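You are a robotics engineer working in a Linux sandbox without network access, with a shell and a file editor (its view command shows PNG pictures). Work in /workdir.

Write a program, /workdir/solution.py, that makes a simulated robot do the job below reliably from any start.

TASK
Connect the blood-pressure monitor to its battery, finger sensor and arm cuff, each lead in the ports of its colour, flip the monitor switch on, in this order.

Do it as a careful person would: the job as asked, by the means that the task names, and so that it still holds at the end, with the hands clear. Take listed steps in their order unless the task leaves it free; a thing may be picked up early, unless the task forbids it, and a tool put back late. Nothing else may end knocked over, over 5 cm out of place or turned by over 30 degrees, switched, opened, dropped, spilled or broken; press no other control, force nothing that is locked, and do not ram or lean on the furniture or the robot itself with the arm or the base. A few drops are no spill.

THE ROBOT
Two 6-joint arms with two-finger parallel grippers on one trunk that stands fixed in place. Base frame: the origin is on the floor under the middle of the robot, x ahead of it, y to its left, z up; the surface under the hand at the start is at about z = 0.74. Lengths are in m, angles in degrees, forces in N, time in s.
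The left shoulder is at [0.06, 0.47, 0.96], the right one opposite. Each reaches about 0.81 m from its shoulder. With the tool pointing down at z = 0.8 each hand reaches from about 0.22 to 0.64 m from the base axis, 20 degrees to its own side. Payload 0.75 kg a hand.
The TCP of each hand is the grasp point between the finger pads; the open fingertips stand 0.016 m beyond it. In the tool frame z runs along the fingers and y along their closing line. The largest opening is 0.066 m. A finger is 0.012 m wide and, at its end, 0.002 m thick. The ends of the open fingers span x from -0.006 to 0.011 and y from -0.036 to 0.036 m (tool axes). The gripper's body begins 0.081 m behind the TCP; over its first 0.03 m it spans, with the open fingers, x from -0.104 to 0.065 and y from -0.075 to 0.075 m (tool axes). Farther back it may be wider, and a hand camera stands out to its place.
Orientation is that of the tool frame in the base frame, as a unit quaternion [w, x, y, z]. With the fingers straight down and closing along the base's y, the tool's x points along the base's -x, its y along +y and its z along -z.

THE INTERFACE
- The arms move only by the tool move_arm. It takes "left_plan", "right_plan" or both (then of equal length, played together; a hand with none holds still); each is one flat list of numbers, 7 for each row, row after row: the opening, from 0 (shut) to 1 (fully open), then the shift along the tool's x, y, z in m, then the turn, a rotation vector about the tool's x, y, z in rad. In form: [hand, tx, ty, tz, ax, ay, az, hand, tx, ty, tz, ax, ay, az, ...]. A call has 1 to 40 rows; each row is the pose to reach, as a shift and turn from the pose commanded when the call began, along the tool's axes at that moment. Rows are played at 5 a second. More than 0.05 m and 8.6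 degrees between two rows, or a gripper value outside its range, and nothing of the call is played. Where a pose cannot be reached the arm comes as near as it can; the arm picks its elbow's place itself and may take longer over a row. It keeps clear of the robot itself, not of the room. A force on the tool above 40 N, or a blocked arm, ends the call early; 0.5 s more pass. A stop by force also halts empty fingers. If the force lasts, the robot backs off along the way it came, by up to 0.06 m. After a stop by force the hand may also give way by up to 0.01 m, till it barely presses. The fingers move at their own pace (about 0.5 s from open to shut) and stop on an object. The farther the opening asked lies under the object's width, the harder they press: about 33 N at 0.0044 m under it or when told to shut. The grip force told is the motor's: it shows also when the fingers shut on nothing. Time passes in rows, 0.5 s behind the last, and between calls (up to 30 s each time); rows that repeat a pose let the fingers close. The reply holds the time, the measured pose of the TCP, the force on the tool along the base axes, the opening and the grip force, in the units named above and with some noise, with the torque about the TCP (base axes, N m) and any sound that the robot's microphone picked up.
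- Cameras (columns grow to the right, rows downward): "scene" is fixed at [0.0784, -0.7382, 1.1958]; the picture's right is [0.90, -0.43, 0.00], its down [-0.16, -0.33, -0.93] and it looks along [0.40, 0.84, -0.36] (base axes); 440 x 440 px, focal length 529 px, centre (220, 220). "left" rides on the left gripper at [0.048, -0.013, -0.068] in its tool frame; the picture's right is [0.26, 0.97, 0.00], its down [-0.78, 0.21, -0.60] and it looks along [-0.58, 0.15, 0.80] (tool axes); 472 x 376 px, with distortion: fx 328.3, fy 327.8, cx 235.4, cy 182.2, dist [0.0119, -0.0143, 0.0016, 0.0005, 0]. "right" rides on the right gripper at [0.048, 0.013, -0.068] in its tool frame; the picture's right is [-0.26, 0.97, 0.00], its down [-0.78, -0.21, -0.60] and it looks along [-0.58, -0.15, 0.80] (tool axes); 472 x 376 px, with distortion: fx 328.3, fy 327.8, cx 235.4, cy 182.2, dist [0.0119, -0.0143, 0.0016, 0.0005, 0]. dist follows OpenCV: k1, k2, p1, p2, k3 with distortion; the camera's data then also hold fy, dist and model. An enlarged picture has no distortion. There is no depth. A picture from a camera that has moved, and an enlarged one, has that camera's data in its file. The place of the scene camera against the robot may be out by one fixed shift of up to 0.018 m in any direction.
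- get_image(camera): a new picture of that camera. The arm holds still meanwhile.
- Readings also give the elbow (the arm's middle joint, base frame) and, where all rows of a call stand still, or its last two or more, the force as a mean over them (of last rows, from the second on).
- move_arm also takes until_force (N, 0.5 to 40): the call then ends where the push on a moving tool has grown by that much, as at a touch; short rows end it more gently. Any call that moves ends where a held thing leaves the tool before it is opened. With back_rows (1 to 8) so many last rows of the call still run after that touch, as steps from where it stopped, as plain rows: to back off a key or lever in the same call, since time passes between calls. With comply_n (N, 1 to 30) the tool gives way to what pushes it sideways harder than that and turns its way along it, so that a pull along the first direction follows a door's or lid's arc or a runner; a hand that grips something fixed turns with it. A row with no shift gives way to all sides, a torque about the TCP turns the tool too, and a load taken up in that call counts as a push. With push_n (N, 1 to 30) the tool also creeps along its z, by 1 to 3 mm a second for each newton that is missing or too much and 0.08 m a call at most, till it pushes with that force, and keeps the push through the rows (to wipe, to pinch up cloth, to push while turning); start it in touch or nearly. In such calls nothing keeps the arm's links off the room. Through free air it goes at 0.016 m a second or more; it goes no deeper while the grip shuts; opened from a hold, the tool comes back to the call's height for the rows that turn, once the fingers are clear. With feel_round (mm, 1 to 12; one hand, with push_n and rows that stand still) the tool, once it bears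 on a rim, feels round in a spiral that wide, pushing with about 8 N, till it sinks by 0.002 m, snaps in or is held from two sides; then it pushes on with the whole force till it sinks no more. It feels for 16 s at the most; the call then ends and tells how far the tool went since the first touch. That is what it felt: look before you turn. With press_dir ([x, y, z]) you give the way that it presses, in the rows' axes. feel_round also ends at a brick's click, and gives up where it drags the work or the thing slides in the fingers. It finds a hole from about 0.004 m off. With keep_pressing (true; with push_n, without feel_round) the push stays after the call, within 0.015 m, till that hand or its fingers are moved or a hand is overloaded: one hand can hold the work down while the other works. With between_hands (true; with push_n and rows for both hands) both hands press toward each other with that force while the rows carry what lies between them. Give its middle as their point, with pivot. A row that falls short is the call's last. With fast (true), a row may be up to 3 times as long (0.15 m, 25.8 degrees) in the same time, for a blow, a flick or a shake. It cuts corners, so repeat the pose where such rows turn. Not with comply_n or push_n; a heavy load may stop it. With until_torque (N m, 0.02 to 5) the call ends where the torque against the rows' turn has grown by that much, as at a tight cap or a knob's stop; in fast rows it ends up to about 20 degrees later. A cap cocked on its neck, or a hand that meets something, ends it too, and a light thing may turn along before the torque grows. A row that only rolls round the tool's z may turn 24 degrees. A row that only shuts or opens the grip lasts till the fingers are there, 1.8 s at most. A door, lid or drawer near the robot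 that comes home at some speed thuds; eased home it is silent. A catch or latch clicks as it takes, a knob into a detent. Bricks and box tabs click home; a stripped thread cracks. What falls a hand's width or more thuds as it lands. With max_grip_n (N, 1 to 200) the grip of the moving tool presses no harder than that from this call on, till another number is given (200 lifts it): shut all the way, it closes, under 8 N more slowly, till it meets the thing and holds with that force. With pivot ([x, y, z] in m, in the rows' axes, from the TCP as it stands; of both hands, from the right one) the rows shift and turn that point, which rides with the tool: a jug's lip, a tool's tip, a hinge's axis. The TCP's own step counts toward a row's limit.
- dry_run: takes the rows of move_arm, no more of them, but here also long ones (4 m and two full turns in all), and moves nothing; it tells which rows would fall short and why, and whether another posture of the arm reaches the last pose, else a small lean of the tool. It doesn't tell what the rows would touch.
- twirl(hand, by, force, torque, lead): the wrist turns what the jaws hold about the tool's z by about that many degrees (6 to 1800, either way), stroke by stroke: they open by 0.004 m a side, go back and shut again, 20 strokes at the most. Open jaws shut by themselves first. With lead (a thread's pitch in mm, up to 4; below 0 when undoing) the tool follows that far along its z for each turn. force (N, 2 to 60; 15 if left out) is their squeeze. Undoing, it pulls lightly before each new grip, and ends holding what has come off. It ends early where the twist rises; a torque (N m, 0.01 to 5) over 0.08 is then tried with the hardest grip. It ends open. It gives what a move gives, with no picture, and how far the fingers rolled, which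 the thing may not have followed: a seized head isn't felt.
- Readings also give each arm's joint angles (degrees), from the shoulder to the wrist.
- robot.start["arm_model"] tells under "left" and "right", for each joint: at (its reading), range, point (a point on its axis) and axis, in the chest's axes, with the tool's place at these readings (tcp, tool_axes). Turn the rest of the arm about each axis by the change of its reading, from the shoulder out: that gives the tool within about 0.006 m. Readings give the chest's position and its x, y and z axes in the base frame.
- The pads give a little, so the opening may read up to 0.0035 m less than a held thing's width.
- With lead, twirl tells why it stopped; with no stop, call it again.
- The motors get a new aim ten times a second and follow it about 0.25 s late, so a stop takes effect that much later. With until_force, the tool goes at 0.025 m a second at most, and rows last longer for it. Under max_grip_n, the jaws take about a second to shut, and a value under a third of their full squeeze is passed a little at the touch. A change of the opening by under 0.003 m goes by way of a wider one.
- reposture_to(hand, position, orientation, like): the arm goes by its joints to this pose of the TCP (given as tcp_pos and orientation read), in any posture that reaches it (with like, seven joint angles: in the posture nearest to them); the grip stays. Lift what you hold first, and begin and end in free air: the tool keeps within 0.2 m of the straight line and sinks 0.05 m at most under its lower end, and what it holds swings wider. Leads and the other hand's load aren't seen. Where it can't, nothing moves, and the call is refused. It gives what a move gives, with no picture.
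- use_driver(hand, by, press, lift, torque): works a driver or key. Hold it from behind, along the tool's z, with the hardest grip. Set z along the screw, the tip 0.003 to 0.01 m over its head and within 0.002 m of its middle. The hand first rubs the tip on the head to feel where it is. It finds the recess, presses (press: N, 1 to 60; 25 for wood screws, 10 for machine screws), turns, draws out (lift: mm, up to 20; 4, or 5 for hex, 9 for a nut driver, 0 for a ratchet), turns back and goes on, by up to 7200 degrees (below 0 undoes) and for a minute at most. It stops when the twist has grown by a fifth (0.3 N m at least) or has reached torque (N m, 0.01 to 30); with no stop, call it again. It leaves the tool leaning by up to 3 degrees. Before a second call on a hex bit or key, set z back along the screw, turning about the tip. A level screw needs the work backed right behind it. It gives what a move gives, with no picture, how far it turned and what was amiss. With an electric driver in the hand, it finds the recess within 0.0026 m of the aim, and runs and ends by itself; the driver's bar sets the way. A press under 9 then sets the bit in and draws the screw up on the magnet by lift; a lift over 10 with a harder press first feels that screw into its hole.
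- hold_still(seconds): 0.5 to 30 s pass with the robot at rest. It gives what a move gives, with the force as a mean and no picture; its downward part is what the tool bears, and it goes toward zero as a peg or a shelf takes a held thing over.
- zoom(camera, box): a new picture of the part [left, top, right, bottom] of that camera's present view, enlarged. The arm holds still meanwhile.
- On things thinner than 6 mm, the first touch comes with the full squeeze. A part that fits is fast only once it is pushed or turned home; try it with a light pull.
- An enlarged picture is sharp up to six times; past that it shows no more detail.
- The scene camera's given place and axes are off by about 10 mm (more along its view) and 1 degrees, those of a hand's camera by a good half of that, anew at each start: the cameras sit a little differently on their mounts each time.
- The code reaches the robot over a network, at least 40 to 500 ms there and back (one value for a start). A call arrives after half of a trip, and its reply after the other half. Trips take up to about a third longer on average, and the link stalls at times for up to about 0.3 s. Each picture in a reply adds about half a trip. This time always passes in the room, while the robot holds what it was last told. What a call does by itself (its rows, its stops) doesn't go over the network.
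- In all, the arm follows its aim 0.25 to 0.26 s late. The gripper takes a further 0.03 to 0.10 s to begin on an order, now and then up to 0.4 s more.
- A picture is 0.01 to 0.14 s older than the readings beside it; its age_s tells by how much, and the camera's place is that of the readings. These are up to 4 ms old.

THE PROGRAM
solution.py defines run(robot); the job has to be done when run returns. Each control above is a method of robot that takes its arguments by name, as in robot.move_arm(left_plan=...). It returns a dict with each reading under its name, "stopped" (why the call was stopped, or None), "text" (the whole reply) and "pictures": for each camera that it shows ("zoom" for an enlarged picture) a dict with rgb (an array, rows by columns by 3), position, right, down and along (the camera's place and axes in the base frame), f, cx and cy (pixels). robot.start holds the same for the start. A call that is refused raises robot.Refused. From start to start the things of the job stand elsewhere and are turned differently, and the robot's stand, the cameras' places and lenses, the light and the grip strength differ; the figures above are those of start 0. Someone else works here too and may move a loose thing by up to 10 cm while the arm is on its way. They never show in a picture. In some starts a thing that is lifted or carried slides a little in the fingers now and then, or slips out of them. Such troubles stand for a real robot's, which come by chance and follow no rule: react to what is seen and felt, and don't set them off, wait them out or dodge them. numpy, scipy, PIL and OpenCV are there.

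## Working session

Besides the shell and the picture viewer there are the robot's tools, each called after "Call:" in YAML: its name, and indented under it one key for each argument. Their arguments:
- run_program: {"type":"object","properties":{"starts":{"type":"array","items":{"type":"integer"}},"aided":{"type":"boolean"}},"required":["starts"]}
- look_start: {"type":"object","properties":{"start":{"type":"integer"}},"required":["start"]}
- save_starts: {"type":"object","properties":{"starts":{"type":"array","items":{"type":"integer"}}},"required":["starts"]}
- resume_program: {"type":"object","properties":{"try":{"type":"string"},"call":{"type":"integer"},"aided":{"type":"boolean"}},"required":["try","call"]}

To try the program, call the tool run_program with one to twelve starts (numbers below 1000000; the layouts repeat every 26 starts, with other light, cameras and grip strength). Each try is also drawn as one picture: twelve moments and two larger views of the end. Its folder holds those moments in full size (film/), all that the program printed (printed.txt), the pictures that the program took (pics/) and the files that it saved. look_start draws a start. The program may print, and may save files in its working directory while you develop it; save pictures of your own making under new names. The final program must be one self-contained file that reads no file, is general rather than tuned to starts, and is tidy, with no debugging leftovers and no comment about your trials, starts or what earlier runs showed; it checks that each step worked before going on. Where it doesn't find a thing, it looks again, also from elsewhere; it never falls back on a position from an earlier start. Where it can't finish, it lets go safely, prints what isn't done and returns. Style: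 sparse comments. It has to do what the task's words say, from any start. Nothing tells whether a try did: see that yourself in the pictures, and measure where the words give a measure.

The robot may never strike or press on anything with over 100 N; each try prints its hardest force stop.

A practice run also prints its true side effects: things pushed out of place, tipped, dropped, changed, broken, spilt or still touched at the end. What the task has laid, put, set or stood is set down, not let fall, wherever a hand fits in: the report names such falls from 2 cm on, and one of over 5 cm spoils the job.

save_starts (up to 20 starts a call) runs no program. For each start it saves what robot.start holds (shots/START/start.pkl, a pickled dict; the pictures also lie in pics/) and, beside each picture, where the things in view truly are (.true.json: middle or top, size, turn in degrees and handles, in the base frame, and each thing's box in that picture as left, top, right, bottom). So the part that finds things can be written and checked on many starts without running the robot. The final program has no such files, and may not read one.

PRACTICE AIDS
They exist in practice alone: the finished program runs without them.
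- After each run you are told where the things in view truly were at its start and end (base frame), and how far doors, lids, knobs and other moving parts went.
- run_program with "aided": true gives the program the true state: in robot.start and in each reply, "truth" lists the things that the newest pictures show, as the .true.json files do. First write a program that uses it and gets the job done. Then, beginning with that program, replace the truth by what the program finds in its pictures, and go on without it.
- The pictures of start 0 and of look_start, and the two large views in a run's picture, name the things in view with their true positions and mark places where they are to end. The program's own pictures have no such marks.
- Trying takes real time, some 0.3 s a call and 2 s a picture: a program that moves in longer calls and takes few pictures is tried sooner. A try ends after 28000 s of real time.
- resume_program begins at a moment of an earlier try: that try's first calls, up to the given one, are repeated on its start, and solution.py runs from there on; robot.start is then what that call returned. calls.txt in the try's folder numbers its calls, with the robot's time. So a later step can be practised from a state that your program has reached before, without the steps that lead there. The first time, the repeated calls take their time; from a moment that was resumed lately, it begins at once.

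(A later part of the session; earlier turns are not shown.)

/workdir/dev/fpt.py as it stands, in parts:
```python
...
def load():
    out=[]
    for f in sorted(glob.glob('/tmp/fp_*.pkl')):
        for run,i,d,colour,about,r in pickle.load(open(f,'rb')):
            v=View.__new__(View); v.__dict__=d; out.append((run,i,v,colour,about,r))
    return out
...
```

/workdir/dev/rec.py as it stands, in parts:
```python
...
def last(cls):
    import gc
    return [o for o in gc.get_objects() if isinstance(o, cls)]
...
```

Call:
run_program:
  starts: [38,43,49,157,165,176,132,116,109,129,148,103]
  aided: true

```text
start 38: the program ran to its end; ended at 582 s after 529 calls; force stops 0; side effects: none; picture: runs/044_start38/film.png
truly, at the start (base frame, m): orange lead middle [0.308, -0.015, 0.743]; orange plug middle [0.43, 0.059, 0.747], turned -71.0 degrees; orange plug middle [0.449, 0.002, 0.747], turned -71.0 degrees; black lead middle [0.295, 0.13, 0.743]; black plug middle [0.423, 0.165, 0.747], turned -88.0 degrees; black plug middle [0.425, 0.105, 0.747], turned -88.0 degrees; blue lead middle [0.31, -0.203, 0.743]; blue plug middle [0.426, -0.135, 0.746], turned -73.0 degrees; blue plug middle [0.444, -0.192, 0.746], turned -73.0 degrees; monitor switch middle [0.57, -0.014, 0.915], turned to -10.0 degrees (shut -10.0, open 10.0); arm cuff middle [0.577, -0.287, 0.854], turned -97.0 degrees; finger sensor middle [0.573, -0.119, 0.798], turned -96.0 degrees; blood-pressure monitor middle [0.6, 0.07, 0.843], turned -90.0 degrees
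truly, at the end (base frame, m): orange lead middle [0.405, -0.096, 0.765]; orange plug middle [0.531, 0.07, 0.785], turned -90.0 degrees; orange plug middle [0.508, -0.279, 0.785], turned -97.0 degrees; black lead middle [0.386, 0.193, 0.76]; black plug middle [0.506, 0.27, 0.785], turned -85.0 degrees; black plug middle [0.521, 0.145, 0.785], turned -90.0 degrees; blue lead middle [0.38, -0.05, 0.761]; blue plug middle [0.523, -0.005, 0.785], turned -90.0 degrees; blue plug middle [0.496, -0.11, 0.785], turned -96.0 degrees; monitor switch middle [0.57, -0.016, 0.915], turned to 10.0 degrees (shut -10.0, open 10.0); arm cuff middle [0.577, -0.287, 0.854], turned -97.0 degrees; battery pack middle [0.585, 0.277, 0.808], turned -85.0 degrees; finger sensor middle [0.573, -0.119, 0.798], turned -96.0 degrees; blood-pressure monitor middle [0.6, 0.07, 0.843], turned -90.0 degrees; filter cover middle [0.52, 0.48, 0.752], turned 90.0 degrees
truly, parts that move: monitor switch turns from -10 (shut) to 10 (open) degrees: -10 at the start, -10 to 10 on the way, 10 at the end
218 MISS blue
227 FAILED blue plug slid in the fingers
500   SLID 17.0 0.89 3.0
528 taken ALL

start 43: the program ran to its end; ended at 603 s after 507 calls; force stops 0; side effects: none; picture: runs/044_start43/film.png
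truly, at the start (base frame, m): orange lead middle [0.321, 0.015, 0.743]; orange plug middle [0.462, 0.035, 0.747], turned -94.0 degrees; orange plug middle [0.458, -0.025, 0.747], turned -94.0 degrees; black lead middle [0.262, 0.184, 0.743]; black plug middle [0.388, 0.225, 0.747], turned -85.0 degrees; black plug middle [0.393, 0.166, 0.747], turned -85.0 degrees; blue lead middle [0.32, -0.244, 0.743]; blue plug middle [0.44, -0.183, 0.746], turned -76.0 degrees; blue plug middle [0.454, -0.241, 0.746], turned -76.0 degrees; monitor switch middle [0.552, -0.016, 0.915], turned to -10.0 degrees (shut -10.0, open 10.0); arm cuff middle [0.581, -0.287, 0.854], turned -103.0 degrees; blood-pressure monitor middle [0.588, 0.065, 0.843], turned -94.0 degrees; finger sensor middle [0.586, -0.126, 0.798], turned -93.0 degrees; battery pack middle [0.558, 0.282, 0.808], turned -92.0 degrees
truly, at the end (base frame, m): orange lead middle [0.4, -0.089, 0.761]; orange plug middle [0.518, 0.071, 0.785], turned -94.0 degrees; orange plug middle [0.513, -0.271, 0.785], turned -103.0 degrees; black lead middle [0.369, 0.215, 0.759]; black plug middle [0.478, 0.284, 0.785], turned -90.0 degrees; black plug middle [0.515, 0.146, 0.785], turned -94.0 degrees; blue lead middle [0.377, -0.062, 0.76]; blue plug middle [0.506, -0.004, 0.785], turned -94.0 degrees; blue plug middle [0.508, -0.122, 0.785], turned -93.0 degrees; monitor switch middle [0.552, -0.018, 0.915], turned to 10.0 degrees (shut -10.0, open 10.0); arm cuff middle [0.581, -0.287, 0.854], turned -103.0 degrees; battery pack middle [0.558, 0.282, 0.808], turned -92.0 degrees; float dome middle [0.425, 0.46, 0.757], turned 90.0 degrees; control knob middle [0.335, 0.515, 0.749], turned 90.0 degrees; finger sensor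 middle [0.586, -0.126, 0.798], turned -93.0 degrees; blood-pressure monitor middle [0.588, 0.065, 0.843], turned -94.0 degrees
truly, parts that move: monitor switch turns from -10 (shut) to 10 (open) degrees: -10 at the start, -10 to 10 on the way, 10 at the end
506 taken ALL

start 49: the program ran to its end; ended at 704 s after 528 calls; force stops 0; side effects: none; picture: runs/044_start49/film.png
truly, at the start (base frame, m): orange lead middle [0.307, -0.055, 0.743]; orange plug middle [0.449, -0.046, 0.747], turned -99.0 degrees; orange plug middle [0.44, -0.105, 0.747], turned -99.0 degrees; black lead middle [0.269, 0.185, 0.743]; black plug middle [0.399, 0.205, 0.747], turned -94.0 degrees; black plug middle [0.395, 0.145, 0.747], turned -94.0 degrees; blue lead middle [0.277, -0.247, 0.743]; blue plug middle [0.379, -0.159, 0.746], turned -62.0 degrees; blue plug middle [0.407, -0.212, 0.746], turned -62.0 degrees; monitor switch middle [0.544, -0.011, 0.915], turned to -10.0 degrees (shut -10.0, open 10.0); blood-pressure monitor middle [0.576, 0.073, 0.843], turned -92.0 degrees; arm cuff middle [0.583, -0.277, 0.854], turned -89.0 degrees; battery pack middle [0.588, 0.287, 0.808], turned -86.0 degrees; finger sensor middle [0.589, -0.117, 0.798], turned -95.0 degrees
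truly, at the end (base frame, m): orange lead middle [0.4, -0.101, 0.762]; orange plug middle [0.507, 0.075, 0.785], turned -92.0 degrees; orange plug middle [0.513, -0.278, 0.785], turned -89.0 degrees; black lead middle [0.376, 0.209, 0.76]; black plug middle [0.509, 0.281, 0.785], turned -85.0 degrees; black plug middle [0.499, 0.15, 0.785], turned -92.0 degrees; blue lead middle [0.375, -0.057, 0.761]; blue plug middle [0.497, 0.0, 0.785], turned -91.0 degrees; blue plug middle [0.513, -0.11, 0.785], turned -96.0 degrees; monitor switch middle [0.544, -0.012, 0.915], turned to 10.0 degrees (shut -10.0, open 10.0); arm cuff middle [0.583, -0.277, 0.854], turned -89.0 degrees; float dome middle [0.425, 0.46, 0.757], turned 90.0 degrees; battery pack middle [0.588, 0.287, 0.808], turned -86.0 degrees; control knob middle [0.335, 0.515, 0.749], turned 90.0 degrees; blood-pressure monitor middle [0.576, 0.073, 0.843], turned -92.0 degrees; finger sensor middle [0.589, -0.117, 0.798], turned -95.0 degrees
truly, parts that move: monitor switch turns from -10 (shut) to 10 (open) degrees: -10 at the start, -10 to 10 on the way, 10 at the end
527 taken ALL

start 157: the program ran to its end; ended at 652 s after 500 calls; force stops 0; side effects: none; picture: runs/044_start157/film.png
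truly, at the start (base frame, m): orange lead middle [0.331, -0.112, 0.743]; orange plug middle [0.425, -0.005, 0.747], turned -53.0 degrees; orange plug middle [0.461, -0.053, 0.747], turned -53.0 degrees; black lead middle [0.333, 0.148, 0.743]; black plug middle [0.42, 0.248, 0.747], turned -54.0 degrees; black plug middle [0.455, 0.199, 0.747], turned -54.0 degrees; blue lead middle [0.312, -0.318, 0.743]; blue plug middle [0.411, -0.227, 0.746], turned -61.0 degrees; blue plug middle [0.441, -0.279, 0.746], turned -61.0 degrees; monitor switch middle [0.57, -0.014, 0.915], turned to -10.0 degrees (shut -10.0, open 10.0); arm cuff middle [0.584, -0.283, 0.854], turned -102.0 degrees; blood-pressure monitor middle [0.6, 0.07, 0.843], turned -90.0 degrees; finger sensor middle [0.579, -0.116, 0.798], turned -85.0 degrees; battery pack middle [0.585, 0.264, 0.808], turned -89.0 degrees
truly, at the end (base frame, m): orange lead middle [0.406, -0.09, 0.762]; orange plug middle [0.531, 0.07, 0.785], turned -90.0 degrees; orange plug middle [0.516, -0.269, 0.785], turned -102.0 degrees; black lead middle [0.386, 0.192, 0.76]; black plug middle [0.506, 0.262, 0.785], turned -87.0 degrees; black plug middle [0.521, 0.145, 0.785], turned -90.0 degrees; blue lead middle [0.382, -0.067, 0.76]; blue plug middle [0.523, -0.005, 0.785], turned -90.0 degrees; blue plug middle [0.501, -0.123, 0.785], turned -85.0 degrees; monitor switch middle [0.57, -0.016, 0.915], turned to 10.0 degrees (shut -10.0, open 10.0); arm cuff middle [0.584, -0.283, 0.854], turned -102.0 degrees; battery pack middle [0.585, 0.264, 0.808], turned -89.0 degrees; finger sensor middle [0.579, -0.116, 0.798], turned -85.0 degrees; blood-pressure monitor middle [0.6, 0.07, 0.843], turned -90.0 degrees
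truly, parts that move: monitor switch turns from -10 (shut) to 10 (open) degrees: -10 at the start, -10 to 10 on the way, 10 at the end
412 FAILED orange plug not clear in the fingers
499 taken ALL

start 165: the program ran to its end; ended at 718 s after 533 calls; force stops 0; side effects: none; picture: runs/044_start165/film.png
truly, at the start (base frame, m): orange lead middle [0.283, 0.099, 0.744]; orange plug middle [0.419, 0.052, 0.748], turned -122.0 degrees; orange plug middle [0.386, 0.001, 0.747], turned -121.0 degrees; black lead middle [0.294, 0.13, 0.744]; black plug middle [0.409, 0.19, 0.747], turned -78.0 degrees; black plug middle [0.429, 0.133, 0.747], turned -74.0 degrees; blue lead middle [0.321, -0.278, 0.743]; blue plug middle [0.435, -0.207, 0.746], turned -71.0 degrees; blue plug middle [0.455, -0.263, 0.746], turned -71.0 degrees; monitor switch middle [0.558, -0.019, 0.915], turned to -10.0 degrees (shut -10.0, open 10.0); blood-pressure monitor middle [0.583, 0.067, 0.843], turned -86.0 degrees; finger sensor middle [0.527, -0.122, 0.798], turned -86.0 degrees; arm cuff middle [0.575, -0.28, 0.854], turned -97.0 degrees; battery pack middle [0.6, 0.28, 0.808], turned -90.0 degrees; float dome middle [0.425, 0.46, 0.757], turned 90.0 degrees
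truly, at the end (base frame, m): orange lead middle [0.402, -0.078, 0.769]; orange plug middle [0.514, 0.063, 0.785], turned -86.0 degrees; orange plug middle [0.507, -0.271, 0.785], turned -98.0 degrees; black lead middle [0.402, 0.157, 0.76]; black plug middle [0.521, 0.28, 0.785], turned -89.0 degrees; black plug middle [0.499, 0.137, 0.785], turned -85.0 degrees; blue lead middle [0.353, -0.061, 0.759]; blue plug middle [0.511, -0.012, 0.785], turned -86.0 degrees; blue plug middle [0.45, -0.127, 0.785], turned -86.0 degrees; monitor switch middle [0.559, -0.02, 0.915], turned to 10.0 degrees (shut -10.0, open 10.0); finger sensor middle [0.527, -0.122, 0.798], turned -86.0 degrees; arm cuff middle [0.576, -0.28, 0.854], turned -98.0 degrees; battery pack middle [0.6, 0.28, 0.808], turned -90.0 degrees; control knob middle [0.335, 0.515, 0.749], turned 90.0 degrees; blood-pressure monitor middle [0.583, 0.067, 0.843], turned -86.0 degrees; filter cover middle [0.52, 0.48, 0.752], turned 90.0 degrees
truly, parts that move: monitor switch turns from -10 (shut) to 10 (open) degrees: -10 at the start, -10 to 10 on the way, 10 at the end
418 FAILED orange plug not clear
434 FAILED orange plug not clear
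532 taken ALL

start 176: the program ran to its end; ended at 689 s after 569 calls; force stops 0; side effects: none; picture: runs/044_start176/film.png
truly, at the start (base frame, m): orange lead middle [0.304, -0.079, 0.743]; orange plug middle [0.405, 0.021, 0.747], turned -57.0 degrees; orange plug middle [0.437, -0.03, 0.747], turned -57.0 degrees; black lead middle [0.276, 0.145, 0.743]; black plug middle [0.393, 0.207, 0.747], turned -75.0 degrees; black plug middle [0.409, 0.149, 0.747], turned -75.0 degrees; blue lead middle [0.279, -0.248, 0.743]; blue plug middle [0.411, -0.221, 0.746], turned -91.0 degrees; blue plug middle [0.41, -0.281, 0.746], turned -91.0 degrees; monitor switch middle [0.547, -0.026, 0.915], turned to -10.0 degrees (shut -10.0, open 10.0); blood-pressure monitor middle [0.584, 0.056, 0.843], turned -95.0 degrees; finger sensor middle [0.583, -0.139, 0.798], turned -87.0 degrees; battery pack middle [0.6, 0.28, 0.808], turned -90.0 degrees; arm cuff middle [0.6, -0.28, 0.854], turned -90.0 degrees
truly, at the end (base frame, m): orange lead middle [0.409, -0.109, 0.766]; orange plug middle [0.515, 0.061, 0.785], turned -94.0 degrees; orange plug middle [0.531, -0.28, 0.785], turned -90.0 degrees; black lead middle [0.387, 0.208, 0.76]; black plug middle [0.521, 0.28, 0.785], turned -88.0 degrees; black plug middle [0.51, 0.137, 0.785], turned -95.0 degrees; blue lead middle [0.376, -0.084, 0.762]; blue plug middle [0.5, -0.013, 0.785], turned -94.0 degrees; blue plug middle [0.506, -0.143, 0.785], turned -87.0 degrees; monitor switch middle [0.547, -0.027, 0.915], turned to 10.0 degrees (shut -10.0, open 10.0); float dome middle [0.425, 0.46, 0.757], turned 90.0 degrees; arm cuff middle [0.6, -0.28, 0.854], turned -90.0 degrees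; control knob middle [0.335, 0.515, 0.749], turned 90.0 degrees; finger sensor middle [0.583, -0.139, 0.798], turned -87.0 degrees; battery pack middle [0.6, 0.28, 0.808], turned -90.0 degrees; blood-pressure monitor middle [0.584, 0.056, 0.843], turned -95.0 degrees
truly, parts that move: monitor switch turns from -10 (shut) to 10 (open) degrees: -10 at the start, -10 to 10 on the way, 10 at the end
428 FAILED orange plug not clear
470 FAILED orange plug not clear in the fingers
568 taken ALL

start 132: the program ran to its end; ended at 689 s after 606 calls; force stops 0; side effects: none; picture: runs/044_start132/film.png
truly, at the start (base frame, m): orange lead middle [0.299, 0.127, 0.744]; orange plug middle [0.438, 0.095, 0.747], turned -114.0 degrees; orange plug middle [0.414, 0.04, 0.747], turned -116.0 degrees; black lead middle [0.326, 0.233, 0.744]; black plug middle [0.46, 0.226, 0.747], turned -103.0 degrees; black plug middle [0.44, 0.169, 0.747], turned -109.0 degrees; blue lead middle [0.28, -0.209, 0.743]; blue plug middle [0.376, -0.115, 0.746], turned -59.0 degrees; blue plug middle [0.407, -0.167, 0.746], turned -59.0 degrees; monitor switch middle [0.556, -0.02, 0.915], turned to -10.0 degrees (shut -10.0, open 10.0); blood-pressure monitor middle [0.585, 0.065, 0.843], turned -89.0 degrees; finger sensor middle [0.546, -0.134, 0.798], turned -91.0 degrees; arm cuff middle [0.568, -0.283, 0.854], turned -95.0 degrees; battery pack middle [0.58, 0.28, 0.808], turned -80.0 degrees
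truly, at the end (base frame, m): orange lead middle [0.399, -0.085, 0.764]; orange plug middle [0.516, 0.064, 0.785], turned -89.0 degrees; orange plug middle [0.499, -0.277, 0.785], turned -95.0 degrees; black lead middle [0.397, 0.143, 0.76]; black plug middle [0.502, 0.265, 0.784], turned -79.0 degrees; black plug middle [0.504, 0.138, 0.784], turned -88.0 degrees; blue lead middle [0.36, -0.063, 0.759]; blue plug middle [0.509, -0.012, 0.785], turned -89.0 degrees; blue plug middle [0.469, -0.133, 0.785], turned -91.0 degrees; monitor switch middle [0.556, -0.021, 0.915], turned to 10.0 degrees (shut -10.0, open 10.0); arm cuff middle [0.568, -0.283, 0.854], turned -95.0 degrees; finger sensor middle [0.546, -0.134, 0.798], turned -91.0 degrees; battery pack middle [0.58, 0.28, 0.808], turned -80.0 degrees; blood-pressure monitor middle [0.585, 0.065, 0.843], turned -89.0 degrees
truly, parts that move: monitor switch turns from -10 (shut) to 10 (open) degrees: -10 at the start, -10 to 10 on the way, 10 at the end
420 MISS orange
427 FAILED orange plug slid in the fingers
493   SLID 20.5 0.89 0.0
605 taken ALL

start 116: the program ran to its end; ended at 502 s after 465 calls; force stops 0; side effects: none; picture: runs/044_start116/film.png
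truly, at the start (base frame, m): orange lead middle [0.308, -0.015, 0.743]; orange plug middle [0.43, 0.059, 0.747], turned -71.0 degrees; orange plug middle [0.449, 0.002, 0.747], turned -71.0 degrees; black lead middle [0.295, 0.13, 0.743]; black plug middle [0.423, 0.165, 0.747], turned -88.0 degrees; black plug middle [0.425, 0.105, 0.747], turned -88.0 degrees; blue lead middle [0.31, -0.203, 0.743]; blue plug middle [0.426, -0.135, 0.746], turned -73.0 degrees; blue plug middle [0.444, -0.192, 0.746], turned -73.0 degrees; monitor switch middle [0.57, -0.014, 0.915], turned to -10.0 degrees (shut -10.0, open 10.0); finger sensor middle [0.573, -0.119, 0.798], turned -96.0 degrees; arm cuff middle [0.577, -0.287, 0.854], turned -97.0 degrees; blood-pressure monitor middle [0.6, 0.07, 0.843], turned -90.0 degrees; battery pack middle [0.585, 0.277, 0.808], turned -85.0 degrees
truly, at the end (base frame, m): orange lead middle [0.405, -0.096, 0.765]; orange plug middle [0.531, 0.07, 0.785], turned -90.0 degrees; orange plug middle [0.508, -0.279, 0.785], turned -97.0 degrees; black lead middle [0.386, 0.195, 0.759]; black plug middle [0.506, 0.271, 0.785], turned -86.0 degrees; black plug middle [0.521, 0.145, 0.785], turned -90.0 degrees; blue lead middle [0.379, -0.049, 0.76]; blue plug middle [0.523, -0.005, 0.785], turned -90.0 degrees; blue plug middle [0.495, -0.11, 0.785], turned -96.0 degrees; monitor switch middle [0.57, -0.016, 0.915], turned to 10.0 degrees (shut -10.0, open 10.0); arm cuff middle [0.577, -0.287, 0.854], turned -97.0 degrees; battery pack middle [0.585, 0.277, 0.808], turned -85.0 degrees; finger sensor middle [0.573, -0.119, 0.798], turned -96.0 degrees; blood-pressure monitor middle [0.6, 0.07, 0.843], turned -90.0 degrees
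truly, parts that move: monitor switch turns from -10 (shut) to 10 (open) degrees: -10 at the start, -10 to 10 on the way, 10 at the end
464 taken ALL

start 109: the program ran to its end; ended at 676 s after 511 calls; force stops 0; side effects: none; picture: runs/044_start109/film.png
truly, at the start (base frame, m): orange lead middle [0.318, 0.064, 0.744]; orange plug middle [0.454, 0.022, 0.747], turned -119.0 degrees; orange plug middle [0.425, -0.031, 0.747], turned -119.0 degrees; black lead middle [0.296, 0.157, 0.744]; black plug middle [0.417, 0.211, 0.747], turned -78.0 degrees; black plug middle [0.429, 0.154, 0.747], turned -81.0 degrees; blue lead middle [0.298, -0.148, 0.743]; blue plug middle [0.431, -0.169, 0.746], turned -112.0 degrees; blue plug middle [0.408, -0.225, 0.746], turned -112.0 degrees; monitor switch middle [0.57, -0.014, 0.915], turned to -10.0 degrees (shut -10.0, open 10.0); finger sensor middle [0.554, -0.131, 0.798], turned -95.0 degrees; blood-pressure monitor middle [0.6, 0.07, 0.843], turned -90.0 degrees; arm cuff middle [0.584, -0.28, 0.854], turned -88.0 degrees; battery pack middle [0.577, 0.277, 0.808], turned -86.0 degrees; float dome middle [0.425, 0.46, 0.757], turned 90.0 degrees
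truly, at the end (base frame, m): orange lead middle [0.417, -0.088, 0.772]; orange plug middle [0.53, 0.07, 0.785], turned -90.0 degrees; orange plug middle [0.515, -0.282, 0.785], turned -89.0 degrees; black lead middle [0.407, 0.147, 0.763]; black plug middle [0.498, 0.271, 0.785], turned -86.0 degrees; black plug middle [0.521, 0.145, 0.785], turned -89.0 degrees; blue lead middle [0.37, -0.051, 0.762]; blue plug middle [0.522, -0.005, 0.785], turned -90.0 degrees; blue plug middle [0.477, -0.124, 0.785], turned -96.0 degrees; monitor switch middle [0.57, -0.016, 0.915], turned to 10.0 degrees (shut -10.0, open 10.0); arm cuff middle [0.584, -0.28, 0.854], turned -88.0 degrees; finger sensor middle [0.554, -0.131, 0.798], turned -95.0 degrees; battery pack middle [0.577, 0.277, 0.808], turned -86.0 degrees; blood-pressure monitor middle [0.6, 0.07, 0.843], turned -90.0 degrees
truly, parts that move: monitor switch turns from -10 (shut) to 10 (open) degrees: -10 at the start, -10 to 10 on the way, 10 at the end
244 MISS blue
510 taken ALL

start 129: the program ran to its end; ended at 599 s after 550 calls; force stops 0; side effects: none; picture: runs/044_start129/film.png
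truly, at the start (base frame, m): orange lead middle [0.305, 0.063, 0.743]; orange plug middle [0.447, 0.044, 0.747], turned -109.0 degrees; orange plug middle [0.426, -0.012, 0.747], turned -110.0 degrees; black lead middle [0.347, 0.163, 0.744]; black plug middle [0.476, 0.193, 0.747], turned -89.0 degrees; black plug middle [0.478, 0.134, 0.747], turned -91.0 degrees; blue lead middle [0.302, -0.222, 0.743]; blue plug middle [0.432, -0.187, 0.746], turned -88.0 degrees; blue plug middle [0.435, -0.247, 0.746], turned -88.0 degrees; monitor switch middle [0.57, -0.014, 0.915], turned to -10.0 degrees (shut -10.0, open 10.0); blood-pressure monitor middle [0.6, 0.07, 0.843], turned -90.0 degrees; arm cuff middle [0.57, -0.274, 0.854], turned -84.0 degrees; battery pack middle [0.564, 0.295, 0.808], turned -76.0 degrees; finger sensor middle [0.6, -0.125, 0.798], turned -90.0 degrees; float dome middle [0.425, 0.46, 0.757], turned 90.0 degrees
truly, at the end (base frame, m): orange lead middle [0.407, -0.102, 0.761]; orange plug middle [0.531, 0.07, 0.785], turned -89.0 degrees; orange plug middle [0.501, -0.281, 0.785], turned -84.0 degrees; black lead middle [0.378, 0.183, 0.759]; black plug middle [0.487, 0.276, 0.784], turned -76.0 degrees; black plug middle [0.521, 0.145, 0.784], turned -90.0 degrees; blue lead middle [0.393, -0.068, 0.761]; blue plug middle [0.523, -0.005, 0.785], turned -90.0 degrees; blue plug middle [0.524, -0.125, 0.785], turned -90.0 degrees; monitor switch middle [0.57, -0.016, 0.915], turned to 10.0 degrees (shut -10.0, open 10.0); arm cuff middle [0.57, -0.274, 0.854], turned -84.0 degrees; battery pack middle [0.565, 0.295, 0.808], turned -76.0 degrees; finger sensor middle [0.601, -0.125, 0.798], turned -90.0 degrees; blood-pressure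 monitor middle [0.6, 0.07, 0.843], turned -90.0 degrees
truly, parts that move: monitor switch turns from -10 (shut) to 10 (open) degrees: -10 at the start, -10 to 10 on the way, 10 at the end
338   SLID 4.0 0.81 3.2
456 MISS orange
462 FAILED orange plug slid in the fingers
549 taken ALL

start 148: the program ran to its end; ended at 592 s after 488 calls; force stops 0; side effects: none; picture: runs/044_start148/film.png
truly, at the start (base frame, m): orange lead middle [0.304, 0.089, 0.743]; orange plug middle [0.439, 0.045, 0.747], turned -120.0 degrees; orange plug middle [0.409, -0.007, 0.747], turned -120.0 degrees; black lead middle [0.277, 0.27, 0.743]; black plug middle [0.408, 0.251, 0.747], turned -111.0 degrees; black plug middle [0.386, 0.195, 0.747], turned -111.0 degrees; blue lead middle [0.277, -0.253, 0.743]; blue plug middle [0.369, -0.154, 0.746], turned -56.0 degrees; blue plug middle [0.402, -0.203, 0.746], turned -56.0 degrees; monitor switch middle [0.57, -0.014, 0.915], turned to -10.0 degrees (shut -10.0, open 10.0); blood-pressure monitor middle [0.6, 0.07, 0.843], turned -90.0 degrees
truly, at the end (base frame, m): orange lead middle [0.409, -0.1, 0.763]; orange plug middle [0.531, 0.07, 0.785], turned -90.0 degrees; orange plug middle [0.513, -0.28, 0.785], turned -93.0 degrees; black lead middle [0.376, 0.205, 0.76]; black plug middle [0.485, 0.281, 0.785], turned -82.0 degrees; black plug middle [0.521, 0.145, 0.785], turned -90.0 degrees; blue lead middle [0.385, -0.067, 0.76]; blue plug middle [0.523, -0.005, 0.785], turned -90.0 degrees; blue plug middle [0.507, -0.128, 0.785], turned -90.0 degrees; monitor switch middle [0.57, -0.016, 0.915], turned to 10.0 degrees (shut -10.0, open 10.0); arm cuff middle [0.582, -0.284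, 0.854], turned -94.0 degrees; battery pack middle [0.565, 0.291, 0.808], turned -84.0 degrees; float dome middle [0.425, 0.46, 0.757], turned 90.0 degrees; control knob middle [0.335, 0.515, 0.749], turned 90.0 degrees; finger sensor middle [0.585, -0.128, 0.798], turned -90.0 degrees; blood-pressure monitor middle [0.6, 0.07, 0.843], turned -90.0 degrees
truly, parts that move: monitor switch turns from -10 (shut) to 10 (open) degrees: -10 at the start, -10 to 10 on the way, 10 at the end
487 taken ALL

start 103: the program ran to its end; ended at 876 s after 691 calls; force stops 0; side effects: none; picture: runs/044_start103/film.png
truly, at the start (base frame, m): orange lead middle [0.305, 0.063, 0.743]; orange plug middle [0.447, 0.044, 0.747], turned -109.0 degrees; orange plug middle [0.426, -0.012, 0.747], turned -110.0 degrees; black lead middle [0.347, 0.163, 0.744]; black plug middle [0.476, 0.193, 0.747], turned -89.0 degrees; black plug middle [0.478, 0.134, 0.747], turned -91.0 degrees; blue lead middle [0.302, -0.222, 0.743]; blue plug middle [0.432, -0.187, 0.746], turned -88.0 degrees; blue plug middle [0.435, -0.247, 0.746], turned -88.0 degrees; monitor switch middle [0.57, -0.014, 0.915], turned to -10.0 degrees (shut -10.0, open 10.0); arm cuff middle [0.57, -0.274, 0.854], turned -84.0 degrees; finger sensor middle [0.6, -0.125, 0.798], turned -90.0 degrees; blood-pressure monitor middle [0.6, 0.07, 0.843], turned -90.0 degrees
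truly, at the end (base frame, m): orange lead middle [0.407, -0.102, 0.763]; orange plug middle [0.531, 0.07, 0.785], turned -90.0 degrees; orange plug middle [0.501, -0.281, 0.785], turned -84.0 degrees; black lead middle [0.378, 0.185, 0.76]; black plug middle [0.521, 0.145, 0.785], turned -90.0 degrees; blue lead middle [0.392, -0.07, 0.76]; blue plug middle [0.522, -0.005, 0.785], turned -90.0 degrees; blue plug middle [0.522, -0.125, 0.785], turned -90.0 degrees; monitor switch middle [0.57, -0.016, 0.915], turned to 10.0 degrees (shut -10.0, open 10.0); arm cuff middle [0.57, -0.274, 0.854], turned -84.0 degrees; battery pack middle [0.564, 0.295, 0.808], turned -76.0 degrees; float dome middle [0.425, 0.46, 0.757], turned 90.0 degrees; control knob middle [0.335, 0.515, 0.749], turned 90.0 degrees; finger sensor middle [0.6, -0.125, 0.798], turned -90.0 degrees; blood-pressure monitor middle [0.6, 0.07, 0.843], turned -90.0 degrees; water float middle [0.425, 0.53, 0.752], turned -90.0 degrees
truly, parts that move: monitor switch turns from -10 (shut) to 10 (open) degrees: -10 at the start, -10 to 10 on the way, 10 at the end
338 MISS blue
347 FAILED blue plug slid in the fingers
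382 MISS blue
391 FAILED blue plug slid in the fingers
589 FAILED orange plug not clear in the fingers
630 MISS orange
690 taken ALL
```

View /workdir/runs/044_start103/film.png

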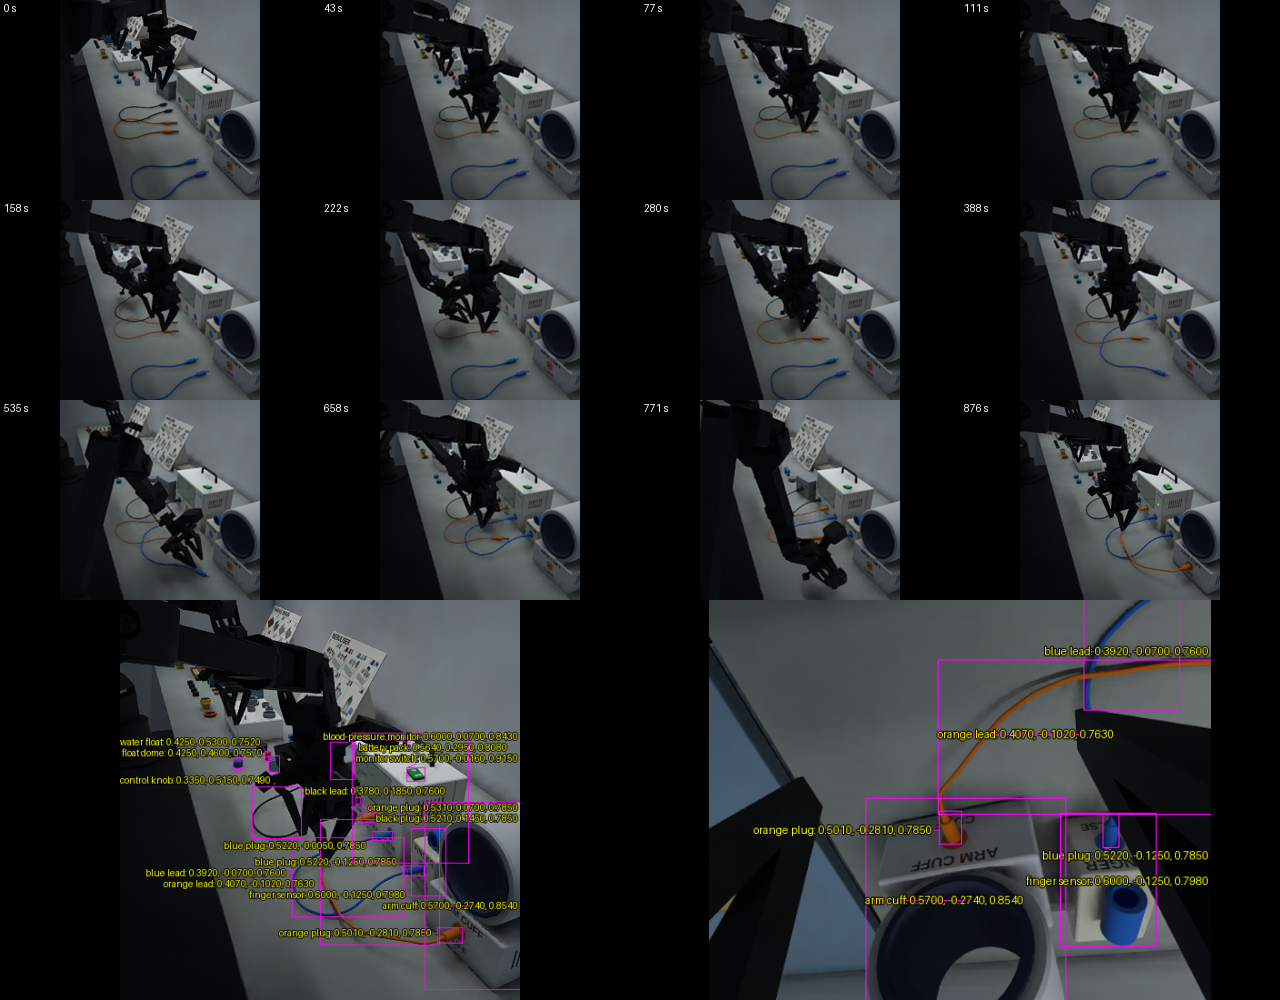

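```bash
cd /workdir; cp dev/main.py dev/main_v9.py; cp dev/lib_vision.py dev/lib_vision_v9.py; cp dev/lib_motion.py dev/lib_motion_v9.py; cp dev/lib_hand.py dev/lib_hand_v9.py; sed -n '1,400p' runs/044_start103/notes.txt | grep -v "  feed\|  push" | sed -n 70,190p | cut -c1-170
```

```text
182 plug [10.9  0.9 30.8] [-40.2   0.1  40.9] 64 [-7.4 13.7  7.7]
186 plug [ 6.1  0.8 10.5] [-40.2   0.1  40.8] 61 [-6.5 15.1  7.9]
186 lying [ 6.1  0.  10.5] 45.5 0
187 move left [438.3 -55.8 747. ] -17 [ -1.3 -11.    0.5]
199 loose -1 [439.4 -54.5] ([430, -56, 747], -27) ([441, 49, 747], -23)
202 loose 1 [419.8  73.1] ([426, 45, 747], -18)
206 plugs ([447, 37, 742], -21) ([440, -76, 743], -25)
207 plug [-16.4  -1.1 106.2] [-40.1  -2.5  40.9] 66 [-4.1 12.3  4.5]
210 plug [11.6  3.6 32.4] [-40.4   0.1  40.6] 63 [ 1.8 -3.3  3.8]
214 plug [5.  0.7 9.8] [-40.7   0.1  40.3] 59 [1.  0.6 5.5]
214 lying [5.  0.  9.8] 44.7 0
215 move left [419.8  73.1 747. ] -5 [ 9.  -4.2 -0.3]
226 loose 1 [419.6  70.6] ([420, 72, 747], -2)
226 == blue
229 loose blue -0.21 ([428, -181, 747], -2) ([424, -239, 747], -2)
229 cover 0.0
234 port [534.8 -21.4 773.8] [57.  -4.7 -2.7] 1.0
236 track [ 5.  -3.5  3.1] 1.0 [0. 0. 0.]
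238 track [0.2 2.  1.6] 1.0 [0. 0. 0.]
240 track [0.  1.9 0.9] 1.0 [0. 0. 0.]
242 track [-0.1  1.   0.4] 1.0 [0.7 5.7 3.6]
245 plugs ([432, -274, 731], -1) ([437, -211, 734], -3)
246 plug [ -3.3 -31.1 104.4] [-38.6  -1.9  42.3] 71 [ 6.8 10.7 -9.7]
249 plug [10.4  1.4 34.8] [-37.7  -1.1  43.1] 46 [-5.9 -7.9  6.7]
253 plug [ 6.5  1.2 10.4] [-41.8   0.9  39.2] 60 [ 6.7  4.8 -3.6]
256 plug [ 6.5  1.7 12.2] [-41.9   1.   39.1] 62 [-7.2 -6.3  8. ]
259 plug [ 6.2  1.2 11.2] [-42.1   0.9  38.8] 60 [ 2.7 -0.2 -2.2]
259 lying [ 6.2  0.  11.2] 42.7 0
262 held [  4.1  -0.3 -12.3] 43.7 55 0.0 11.5
266 held [  4.   -0.2 -12.3] 43.6 51 0.0 11.5
266 track [-0.4 -3.9 -1.7] 0.2 [0.6 5.5 3.3]
268 held [  4.2  -0.2 -12.3] 43.3 49 0.0 11.5
268 track [0.2 1.8 0.2] 0.29 [0.6 5.2 2.8]
268 aim -35.8 [-0.1  0.9 -4. ] over 3
270 held [  4.3  -0.3 -12.3] 43.3 49 0.0 11.5
270 track [0.2 1.7 1. ] 0.24 [0.6 5.2 2.8]
270 aim -20.2 [-0.1 -1.1 -0.8] over 3
275 held [  4.3  -0.3 -12.3] 43.3 48 0.0 11.5
275 track [0.1 1.  0.5] 0.24 [0.6 5.4 2.9]
278 held [  4.3  -0.2 -12.2] 43.2 47 0.0 11.5
278 track [0.  0.2 0.2] 0.22 [0.6 5.7 2.9]
285 held [  4.3  -0.2 -12.2] 43.2 51 0.0 11.5
285 track [0.1 0.6 0.1] 0.2 [0.6 5.7 2.9]
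300 == blue
305 loose blue -0.24 ([425, -237, 747], -50)
305 cover 0.0
310 port [ 533.4 -140.9  776.7] [57.  -5.2 -2.4] 1.0
313 port [ 534.2 -144.   776.7] [57.  -5.5 -2.1] 1.0
315 track [ 2.3 -1.5  1.5] 1.0 [0. 0. 0.]
317 track [0.3 1.4 1. ] 1.0 [0. 0. 0.]
319 track [0.  1.5 0.6] 1.0 [0. 0. 0.]
321 track [0.1 1.1 0.1] 1.0 [0.6 4.8 2.7]
324 plugs ([426, -267, 730], -51)
325 plug [-14.7 -18.  117.3] [-38.4  -1.5  42.5] 70 [ -6.  -13.2   4.5]
328 plug [ 4.2  4.9 32.3] [-39.2  -0.3  41.8] 63 [-7.5 -7.9  7. ]
331 plug [ 5.3  0.6 10.7] [-40.5  -0.6  40.5] 65 [-9.2 -9.9  7.4]
331 lying [ 5.3  0.  10.7] 45.0 0
334 held [  3.2  -0.2 -11.8] 44.8 54 0.0 11.7
338 held [  3.9  -0.1 -13.1] 33.5 48 0.0 11.9
338 MISS blue
347 FAILED blue plug slid in the fingers
347 == blue
351 loose blue -0.24 ([425, -238, 747], -57)
351 cover 0.0
356 port [ 534.1 -144.8  776.1] [57.  -5.5 -2.1] 1.0
358 track [ 2.8 -1.7  2.3] 1.0 [0.6 4.9 2.1]
360 track [-0.1  2.   0.5] 1.0 [0.6 4.9 2.1]
362 track [0.2 1.7 0.7] 1.0 [0.6 4.9 2.1]
364 track [-0.1  1.2  0.5] 1.0 [0.6 6.  1.9]
367 plugs ([423, -266, 730], -58)
368 plug [-13.9 -15.6 116.6] [-38.6  -1.1  42.3] 68 [ -6.7 -14.7   4.5]
371 plug [ 5.9  2.6 35.2] [-38.7  -0.3  42.3] 71 [-6.2 -7.1  6.5]
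375 plug [ 4.9  0.7 11.6] [-40.9  -0.7  40.2] 64 [-8.2 -9.6 10. ]
375 lying [ 4.9  0.  11.6] 44.5 0
378 held [  3.9  -0.1 -11.3] 44.3 53 0.0 11.6
382 held [  4.7   0.  -12. ] 32.2 48 0.0 11.9
382 MISS blue
391 FAILED blue plug slid in the fingers
391 == blue
395 loose blue -0.24 ([427, -239, 747], -59)
395 cover 0.0
400 port [ 533.8 -145.3  776. ] [57.  -5.4 -2.1] 1.0
402 track [ 2.9 -1.4  2.6] 1.0 [0.6 5.7 2. ]
404 track [0.2 2.3 0.5] 1.0 [0.6 5.7 2. ]
406 track [-0.1  2.4  0.6] 1.0 [0.6 5.7 2. ]
408 track [0.3 0.5 0.5] 1.0 [0.7 7.1 1.6]
411 plugs ([425, -267, 730], -59)
412 plug [-16.4 -14.7 115.4] [-38.6  -0.8  42.4] 68 [ -8.6 -12.6   4.2]
415 plug [ 7.7  3.  33.6] [-37.5  -1.7  43.3] 45 [-7.7 -7.1  5.7]
419 plug [ 5.3  1.5 11.4] [-41.6   0.2  39.4] 64 [-11.8  -9.9   9.9]
419 lying [ 5.3  0.  11.4] 43.5 0
422 held [  3.7  -0.2 -11.3] 42.9 52 0.0 11.7
426 held [  3.8  -0.1 -11.3] 42.7 53 0.0 11.7
426 track [-0.4 -3.7 -1.5] 0.28 [0.7 6.3 1.8]
428 held [  3.7  -0.1 -11.3] 42.6 50 0.0 11.7
428 track [0.2 1.8 0.5] 0.28 [0.6 5.7 1.8]
428 aim -34.6 [-0.1 -0.5 -1.9] over 5
430 held [  3.8  -0.1 -11.3] 42.5 54 0.0 11.7
430 track [0.1 1.2 0.3] 0.31 [0.6 5.6 1.8]
430 aim -20.4 [ 0.3  2.8 -0.3] over 6
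435 held [  3.8  -0.2 -11.3] 42.5 52 0.0 11.7
435 track [0.1 0.9 0.5] 0.27 [0.6 5.7 1.7]
440 held [  3.8  -0.2 -11.3] 42.5 54 0.0 11.7
440 track [0.1 0.7 0.4] 0.23 [0.6 5.8 1.7]
445 held [  3.6  -0.1 -11.3] 42.6 52 0.0 11.7
445 track [ 0.   0.4 -0.3] 0.2 [0.6 5.9 1.8]
456 held [  3.8  -0.2 -11.3] 42.6 55 0.0 11.7
456   straighten 2.2
458 held [  3.7  -0.1 -11.3] 42.5 55 0.0 11.7
458   straighten 0.3
468 == orange
474 loose orange 0.01 ([421, 74, 747], -1) ([424, -63, 747], -23)
474 cover 0.0
479 port [536.3  62.  787.5] [57.3 -1.1  1. ] 1.0
481 track [-0.7  0.1 -0.6] 1.0 [0. 0. 0.]
483 track [ 0.2  0.3 -0.3] 1.0 [0. 0. 0.]
485 track [-0.1  0.2  0. ] 1.0 [0. 0. 0.]
487 track [ 0.1 -0.  -0.2] 1.0 [ 0.   1.  -0.5]
490 plugs ([443, 67, 743], -5)
492 plugs ([440, 67, 744], -5)
493 plug [-7.1 -3.5 90.7] [-40.6   0.1  40.4] 68 [  4.6 -14.9  -8.6]
```

```bash
cd /workdir/dev; cat > mv.py <<'E'
import sys,pickle,glob,numpy as np,os
for d in sorted(glob.glob('/workdir/runs/0[34]*')):
    if not os.path.exists(d+'/rec.pkl'): continue
    old=pickle.load(open(d+'/rec.pkl','rb')); last={}; out=[]
    shut=False; lastshut=-1
    for i,(n,kw,r) in enumerate(old['log']):
        if isinstance(r,str): continue
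        low=min(r['left_tcp_pos'][2],r['right_tcp_pos'][2])<0.80
        if low: lastshut=i
        if not r['pictures']: continue
        for t in r.get('truth',[]):
            if 'plug' in t['name'] or 'switch' in t['name']: continue
            v=np.array(t['centre'][:2])*1e3
            if t['name'] in last:
                j,u=last[t['name']]
                if np.abs(v-u).max()>12 and (lastshut<j or 'lead' not in t['name']): out.append(f"{j+1}->{i+1} {t['name']} {(v-u).round()}")
            last[t['name']]=(i,v)
    if out: print(os.path.basename(d),out[:5])
E
python3 mv.py | cut -c1-260; python3 - <<'E'
import pickle,numpy as np
old=pickle.load(open('/workdir/runs/044_start103/rec.pkl','rb'))
for i,(n,kw,r) in enumerate(old['log']):
    if not isinstance(r,str) and r['pictures']:
        for t in r.get('truth',[]):
            if t['name']=='black plug' and t['centre'][1]>0.24: L=(i,np.round(t['centre'],4))
print(L)
E
```

```text
(689, array([0.487, 0.276, 0.785]))Traceback (most recent call last):
  File "/workdir/dev/mv.py", line 8, in <module>
    low=min(r['left_tcp_pos'][2],r['right_tcp_pos'][2])<0.80
            ~^^^^^^^^^^^^^^^^
KeyError: 'left_tcp_pos'
```

```bash
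cd /workdir/dev; sed -i "s/low=min(r\['left_tcp_pos'\]\[2\],r\['right_tcp_pos'\]\[2\])<0.80/low=min(r.get('left_tcp_pos',[1]*3)[2],r.get('right_tcp_pos',[1]*3)[2])<0.80/" mv.py; python3 mv.py | cut -c1-260
```

```text
030_start10 ['421->423 orange lead [  8. -66.]']
030_start12 ['463->465 orange lead [  5. -49.]']
030_start2 ['290->292 blue lead [ 3. 19.]', '499->501 orange lead [ 15. -72.]', '499->501 black lead [  5. -15.]', '501->504 orange lead [ 19. -59.]', '501->504 black lead [ 13. -21.]']
030_start4 ['435->437 orange lead [ 15. -57.]', '437->440 orange lead [ 21. -67.]', '437->440 black lead [ 16. -27.]']
030_start6 ['418->420 orange lead [ 15. -51.]', '420->423 orange lead [ 23. -66.]', '420->423 black lead [ 15. -25.]']
031_start0 ['538->540 orange lead [  5. -77.]', '540->543 orange lead [ 26. -67.]']
031_start13 ['90->90 control knob [ 0. 75.]', '90->92 control knob [  0. -75.]', '92->92 control knob [ 0. 75.]', '92->94 control knob [  0. -75.]', '109->109 control knob [ 0. 75.]']
031_start15 ['420->422 orange lead [ 13. -79.]', '420->422 blue lead [  7. -43.]']
031_start16 ['419->421 orange lead [  4. -58.]']
031_start18 ['414->416 orange lead [  7. -81.]', '416->419 orange lead [ 10. -54.]']
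032_start13 ['430->432 orange lead [  8. -63.]', '432->435 orange lead [  4. -42.]']
032_start19 ['443->445 orange lead [  9. -74.]', '445->448 orange lead [ 11. -54.]', '465->493 orange lead [14. -6.]']
032_start21 ['442->444 orange lead [  9. -58.]', '442->444 blue lead [  3. -25.]']
032_start22 ['44->46 orange lead [26. 25.]', '44->46 black lead [34. 17.]', '136->138 orange lead [ 3. 15.]', '136->138 black lead [20. 27.]', '447->449 orange lead [ 18. -65.]']
033_start25 ['437->439 orange lead [ 10. -74.]']
033_start27 ['41->43 black lead [-3. 49.]', '411->413 orange lead [  9. -62.]', '413->416 orange lead [  4. -40.]']
033_start29 ['536->538 orange lead [ 2. 73.]', '536->538 blue lead [-11.  25.]']
033_start31 ['45->47 black lead [16.  5.]', '106->108 black lead [14. 14.]', '428->430 orange lead [ 13. -62.]']
033_start33 ['426->428 orange lead [ 10. -76.]']
034_start24 ['414->416 orange lead [ 11. -62.]']
034_start29 ['391->393 orange lead [  9. -94.]']
034_start34 ['412->414 orange lead [ 14. -76.]', '412->414 blue lead [  0. -22.]']
034_start35 ['423->425 orange lead [ 16. -60.]', '423->425 black lead [  3. -13.]', '425->428 orange lead [ 23. -51.]', '425->428 black lead [ 11. -18.]']
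034_start37 ['422->424 orange lead [  8. -62.]', '424->427 orange lead [ 16. -51.]']
034_start40 ['323->327 blue lead [-8. 69.]', '506->508 orange lead [  6. -33.]', '508->511 orange lead [  5. -66.]', '528->556 orange lead [19. -9.]', '568->571 orange lead [-30.  10.]']
035_start40 ['323->327 blue lead [-8. 69.]', '506->508 orange lead [  6. -33.]', '508->511 orange lead [  5. -66.]']
036_start40 ['323->327 blue lead [-8. 69.]', '506->508 orange lead [  6. -33.]', '508->511 orange lead [  5. -66.]']
037_start40 ['323->327 blue lead [-8. 69.]', '506->508 orange lead [  6. -33.]', '508->511 orange lead [  5. -66.]']
038_start40 ['323->327 blue lead [-8. 69.]', '506->508 orange lead [  6. -33.]', '508->511 orange lead [  5. -66.]', '598->601 orange lead [ -1. -25.]', '619->652 orange lead [14. -5.]']
039_start26 ['540->542 orange lead [  5. -71.]']
039_start28 ['258->260 blue lead [ 3. 21.]', '500->502 orange lead [ 13. -69.]', '500->502 black lead [  4. -14.]', '502->505 orange lead [ 24. -57.]', '502->505 black lead [ 12. -20.]']
039_start30 ['416->418 orange lead [ 14. -55.]', '418->421 orange lead [ 22. -66.]', '418->421 black lead [ 16. -27.]']
039_start32 ['427->429 orange lead [ 14. -52.]', '429->432 orange lead [ 23. -66.]', '429->432 black lead [ 15. -25.]']
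039_start36 ['446->448 orange lead [  8. -66.]']
039_start41 ['463->465 orange lead [ 10. -79.]']
039_start42 ['436->438 orange lead [  4. -56.]', '438->441 orange lead [ 13. -46.]']
039_start44 ['43->43 control knob [ 0. 75.]', '43->44 control knob [  0. -75.]', '44->44 control knob [ 0. 75.]', '44->47 control knob [  0. -75.]', '545->547 orange lead [  6. -87.]']
039_start46 ['41->43 black lead [22.  7.]', '472->474 orange lead [ 12. -63.]']
039_start49 ['461->463 orange lead [ 12. -61.]', '463->466 orange lead [ 21. -67.]']
044_start103 ['623->625 orange lead [  9. -73.]']
044_start109 ['40->42 black lead [16.  4.]', '98->100 black lead [13. 16.]', '449->451 orange lead [ 13. -63.]']
044_start116 ['397->399 orange lead [  6. -50.]', '399->402 orange lead [ 11. -59.]']
044_start129 ['449->451 orange lead [ 10. -72.]']
044_start132 ['280->282 blue lead [ 2. 19.]', '539->541 orange lead [ 14. -74.]', '539->541 black lead [  5. -13.]', '541->544 orange lead [ 25. -60.]', '541->544 black lead [ 13. -22.]']
044_start148 ['41->41 control knob [ 0. 75.]', '41->42 control knob [  0. -75.]', '42->42 control knob [ 0. 75.]', '42->45 control knob [  0. -75.]', '422->424 orange lead [  8. -85.]']
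044_start157 ['101->103 black lead [ 5. 34.]', '437->439 orange lead [  7. -66.]', '439->442 orange lead [  6. -41.]']
044_start165 ['465->467 orange lead [ 16. -58.]', '467->470 orange lead [ 22. -55.]', '467->470 black lead [ 11. -20.]']
044_start176 ['101->103 black lead [27. 53.]', '459->461 orange lead [ 11. -45.]', '459->461 blue lead [ 17. -53.]', '497->499 orange lead [ 10. -49.]']
044_start38 ['458->460 orange lead [  6. -49.]', '460->463 orange lead [ 12. -61.]']
044_start43 ['32->32 control knob [ 0. 75.]', '32->34 control knob [  0. -75.]', '44->46 black lead [16. 47.]', '445->447 orange lead [  9. -72.]', '447->450 orange lead [ 12. -42.]']
044_start49 ['460->462 orange lead [ 12. -59.]', '462->465 orange lead [ 20. -67.]']
```

```bash
cd /workdir/dev; cat > mv.py <<'E'
import sys,pickle,glob,numpy as np,os
for d in sorted(glob.glob('/workdir/runs/'+sys.argv[1])):
    if not os.path.exists(d+'/rec.pkl'): continue
    old=pickle.load(open(d+'/rec.pkl','rb')); last={}; out=[]; lastshut=-1
    for i,(n,kw,r) in enumerate([('s',{},old['start'])]+old['log']):
        if isinstance(r,str): continue
        if min(r.get('left_finger_gap',1),r.get('right_finger_gap',1))<0.02: lastshut=i
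        if not r['pictures']: continue
        for t in r.get('truth',[]):
            if 'plug' in t['name'] or 'switch' in t['name'] or 'knob' in t['name']: continue
            v=np.array(t['centre'][:2])*1e3
            if t['name'] in last:
                j,u=last[t['name']]
                if np.abs(v-u).max()>12 and (lastshut<j or 'lead' not in t['name']): out.append(f"{j}->{i} {t['name']} {(v-u).round()}")
            last[t['name']]=(i,v)
    if out: print(os.path.basename(d),out[:5])
E
python3 mv.py "0*" | cut -c1-260
```

```text
012_start17 ['121->125 black lead [ 11. -15.]']
013_start17 ['57->59 battery pack [43.  1.]']
016_start0 ['373->401 finger sensor [19. -4.]', '441->465 finger sensor [-32.  -4.]', '534->561 finger sensor [13.  0.]']
016_start20 ['437->441 orange lead [10. 15.]', '437->441 blue lead [16. 17.]', '441->446 blue lead [-17. -25.]', '454->456 blue lead [16. 10.]', '456->460 orange lead [16. 17.]']
016_start23 ['305->328 finger sensor [-47.  -9.]', '399->418 finger sensor [14. -2.]']
016_start8 ['376->380 blood-pressure monitor [-15. -18.]', '397->420 arm cuff [16. -3.]', '495->499 blue lead [-10. -20.]']
017_start23 ['305->328 finger sensor [-47.  -9.]']
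018_start23 ['305->328 finger sensor [-47.  -9.]', '410->426 finger sensor [15. -6.]']
019_start23 ['305->328 finger sensor [-47.  -9.]', '410->415 finger sensor [18. -6.]']
020_start23 ['305->328 finger sensor [-47.  -9.]', '410->420 finger sensor [13. -5.]']
021_start23 ['305->328 finger sensor [-47.  -9.]', '410->420 finger sensor [ 18. -11.]']
022_start23 ['305->328 finger sensor [-47.  -9.]']
023_start0 ['373->401 finger sensor [19. -4.]']
024_start14 ['486->499 blood-pressure monitor [-13. -11.]', '513->518 black lead [-16.  21.]']
024_start20 ['424->427 orange lead [ 2. 13.]']
028_start5 ['767->771 blue lead [ 2. 19.]', '767->771 finger sensor [13.  4.]']
029_start0 ['457->461 finger sensor [ -5. -17.]']
029_start2 ['516->542 arm cuff [17. -2.]', '548->556 arm cuff [-32.  -3.]', '592->595 blue lead [21. 26.]', '592->595 finger sensor [25.  3.]']
034_start40 ['568->571 arm cuff [-67.   6.]', '573->575 arm cuff [14.  3.]']
044_start176 ['425->428 orange lead [ 3. 13.]']
```

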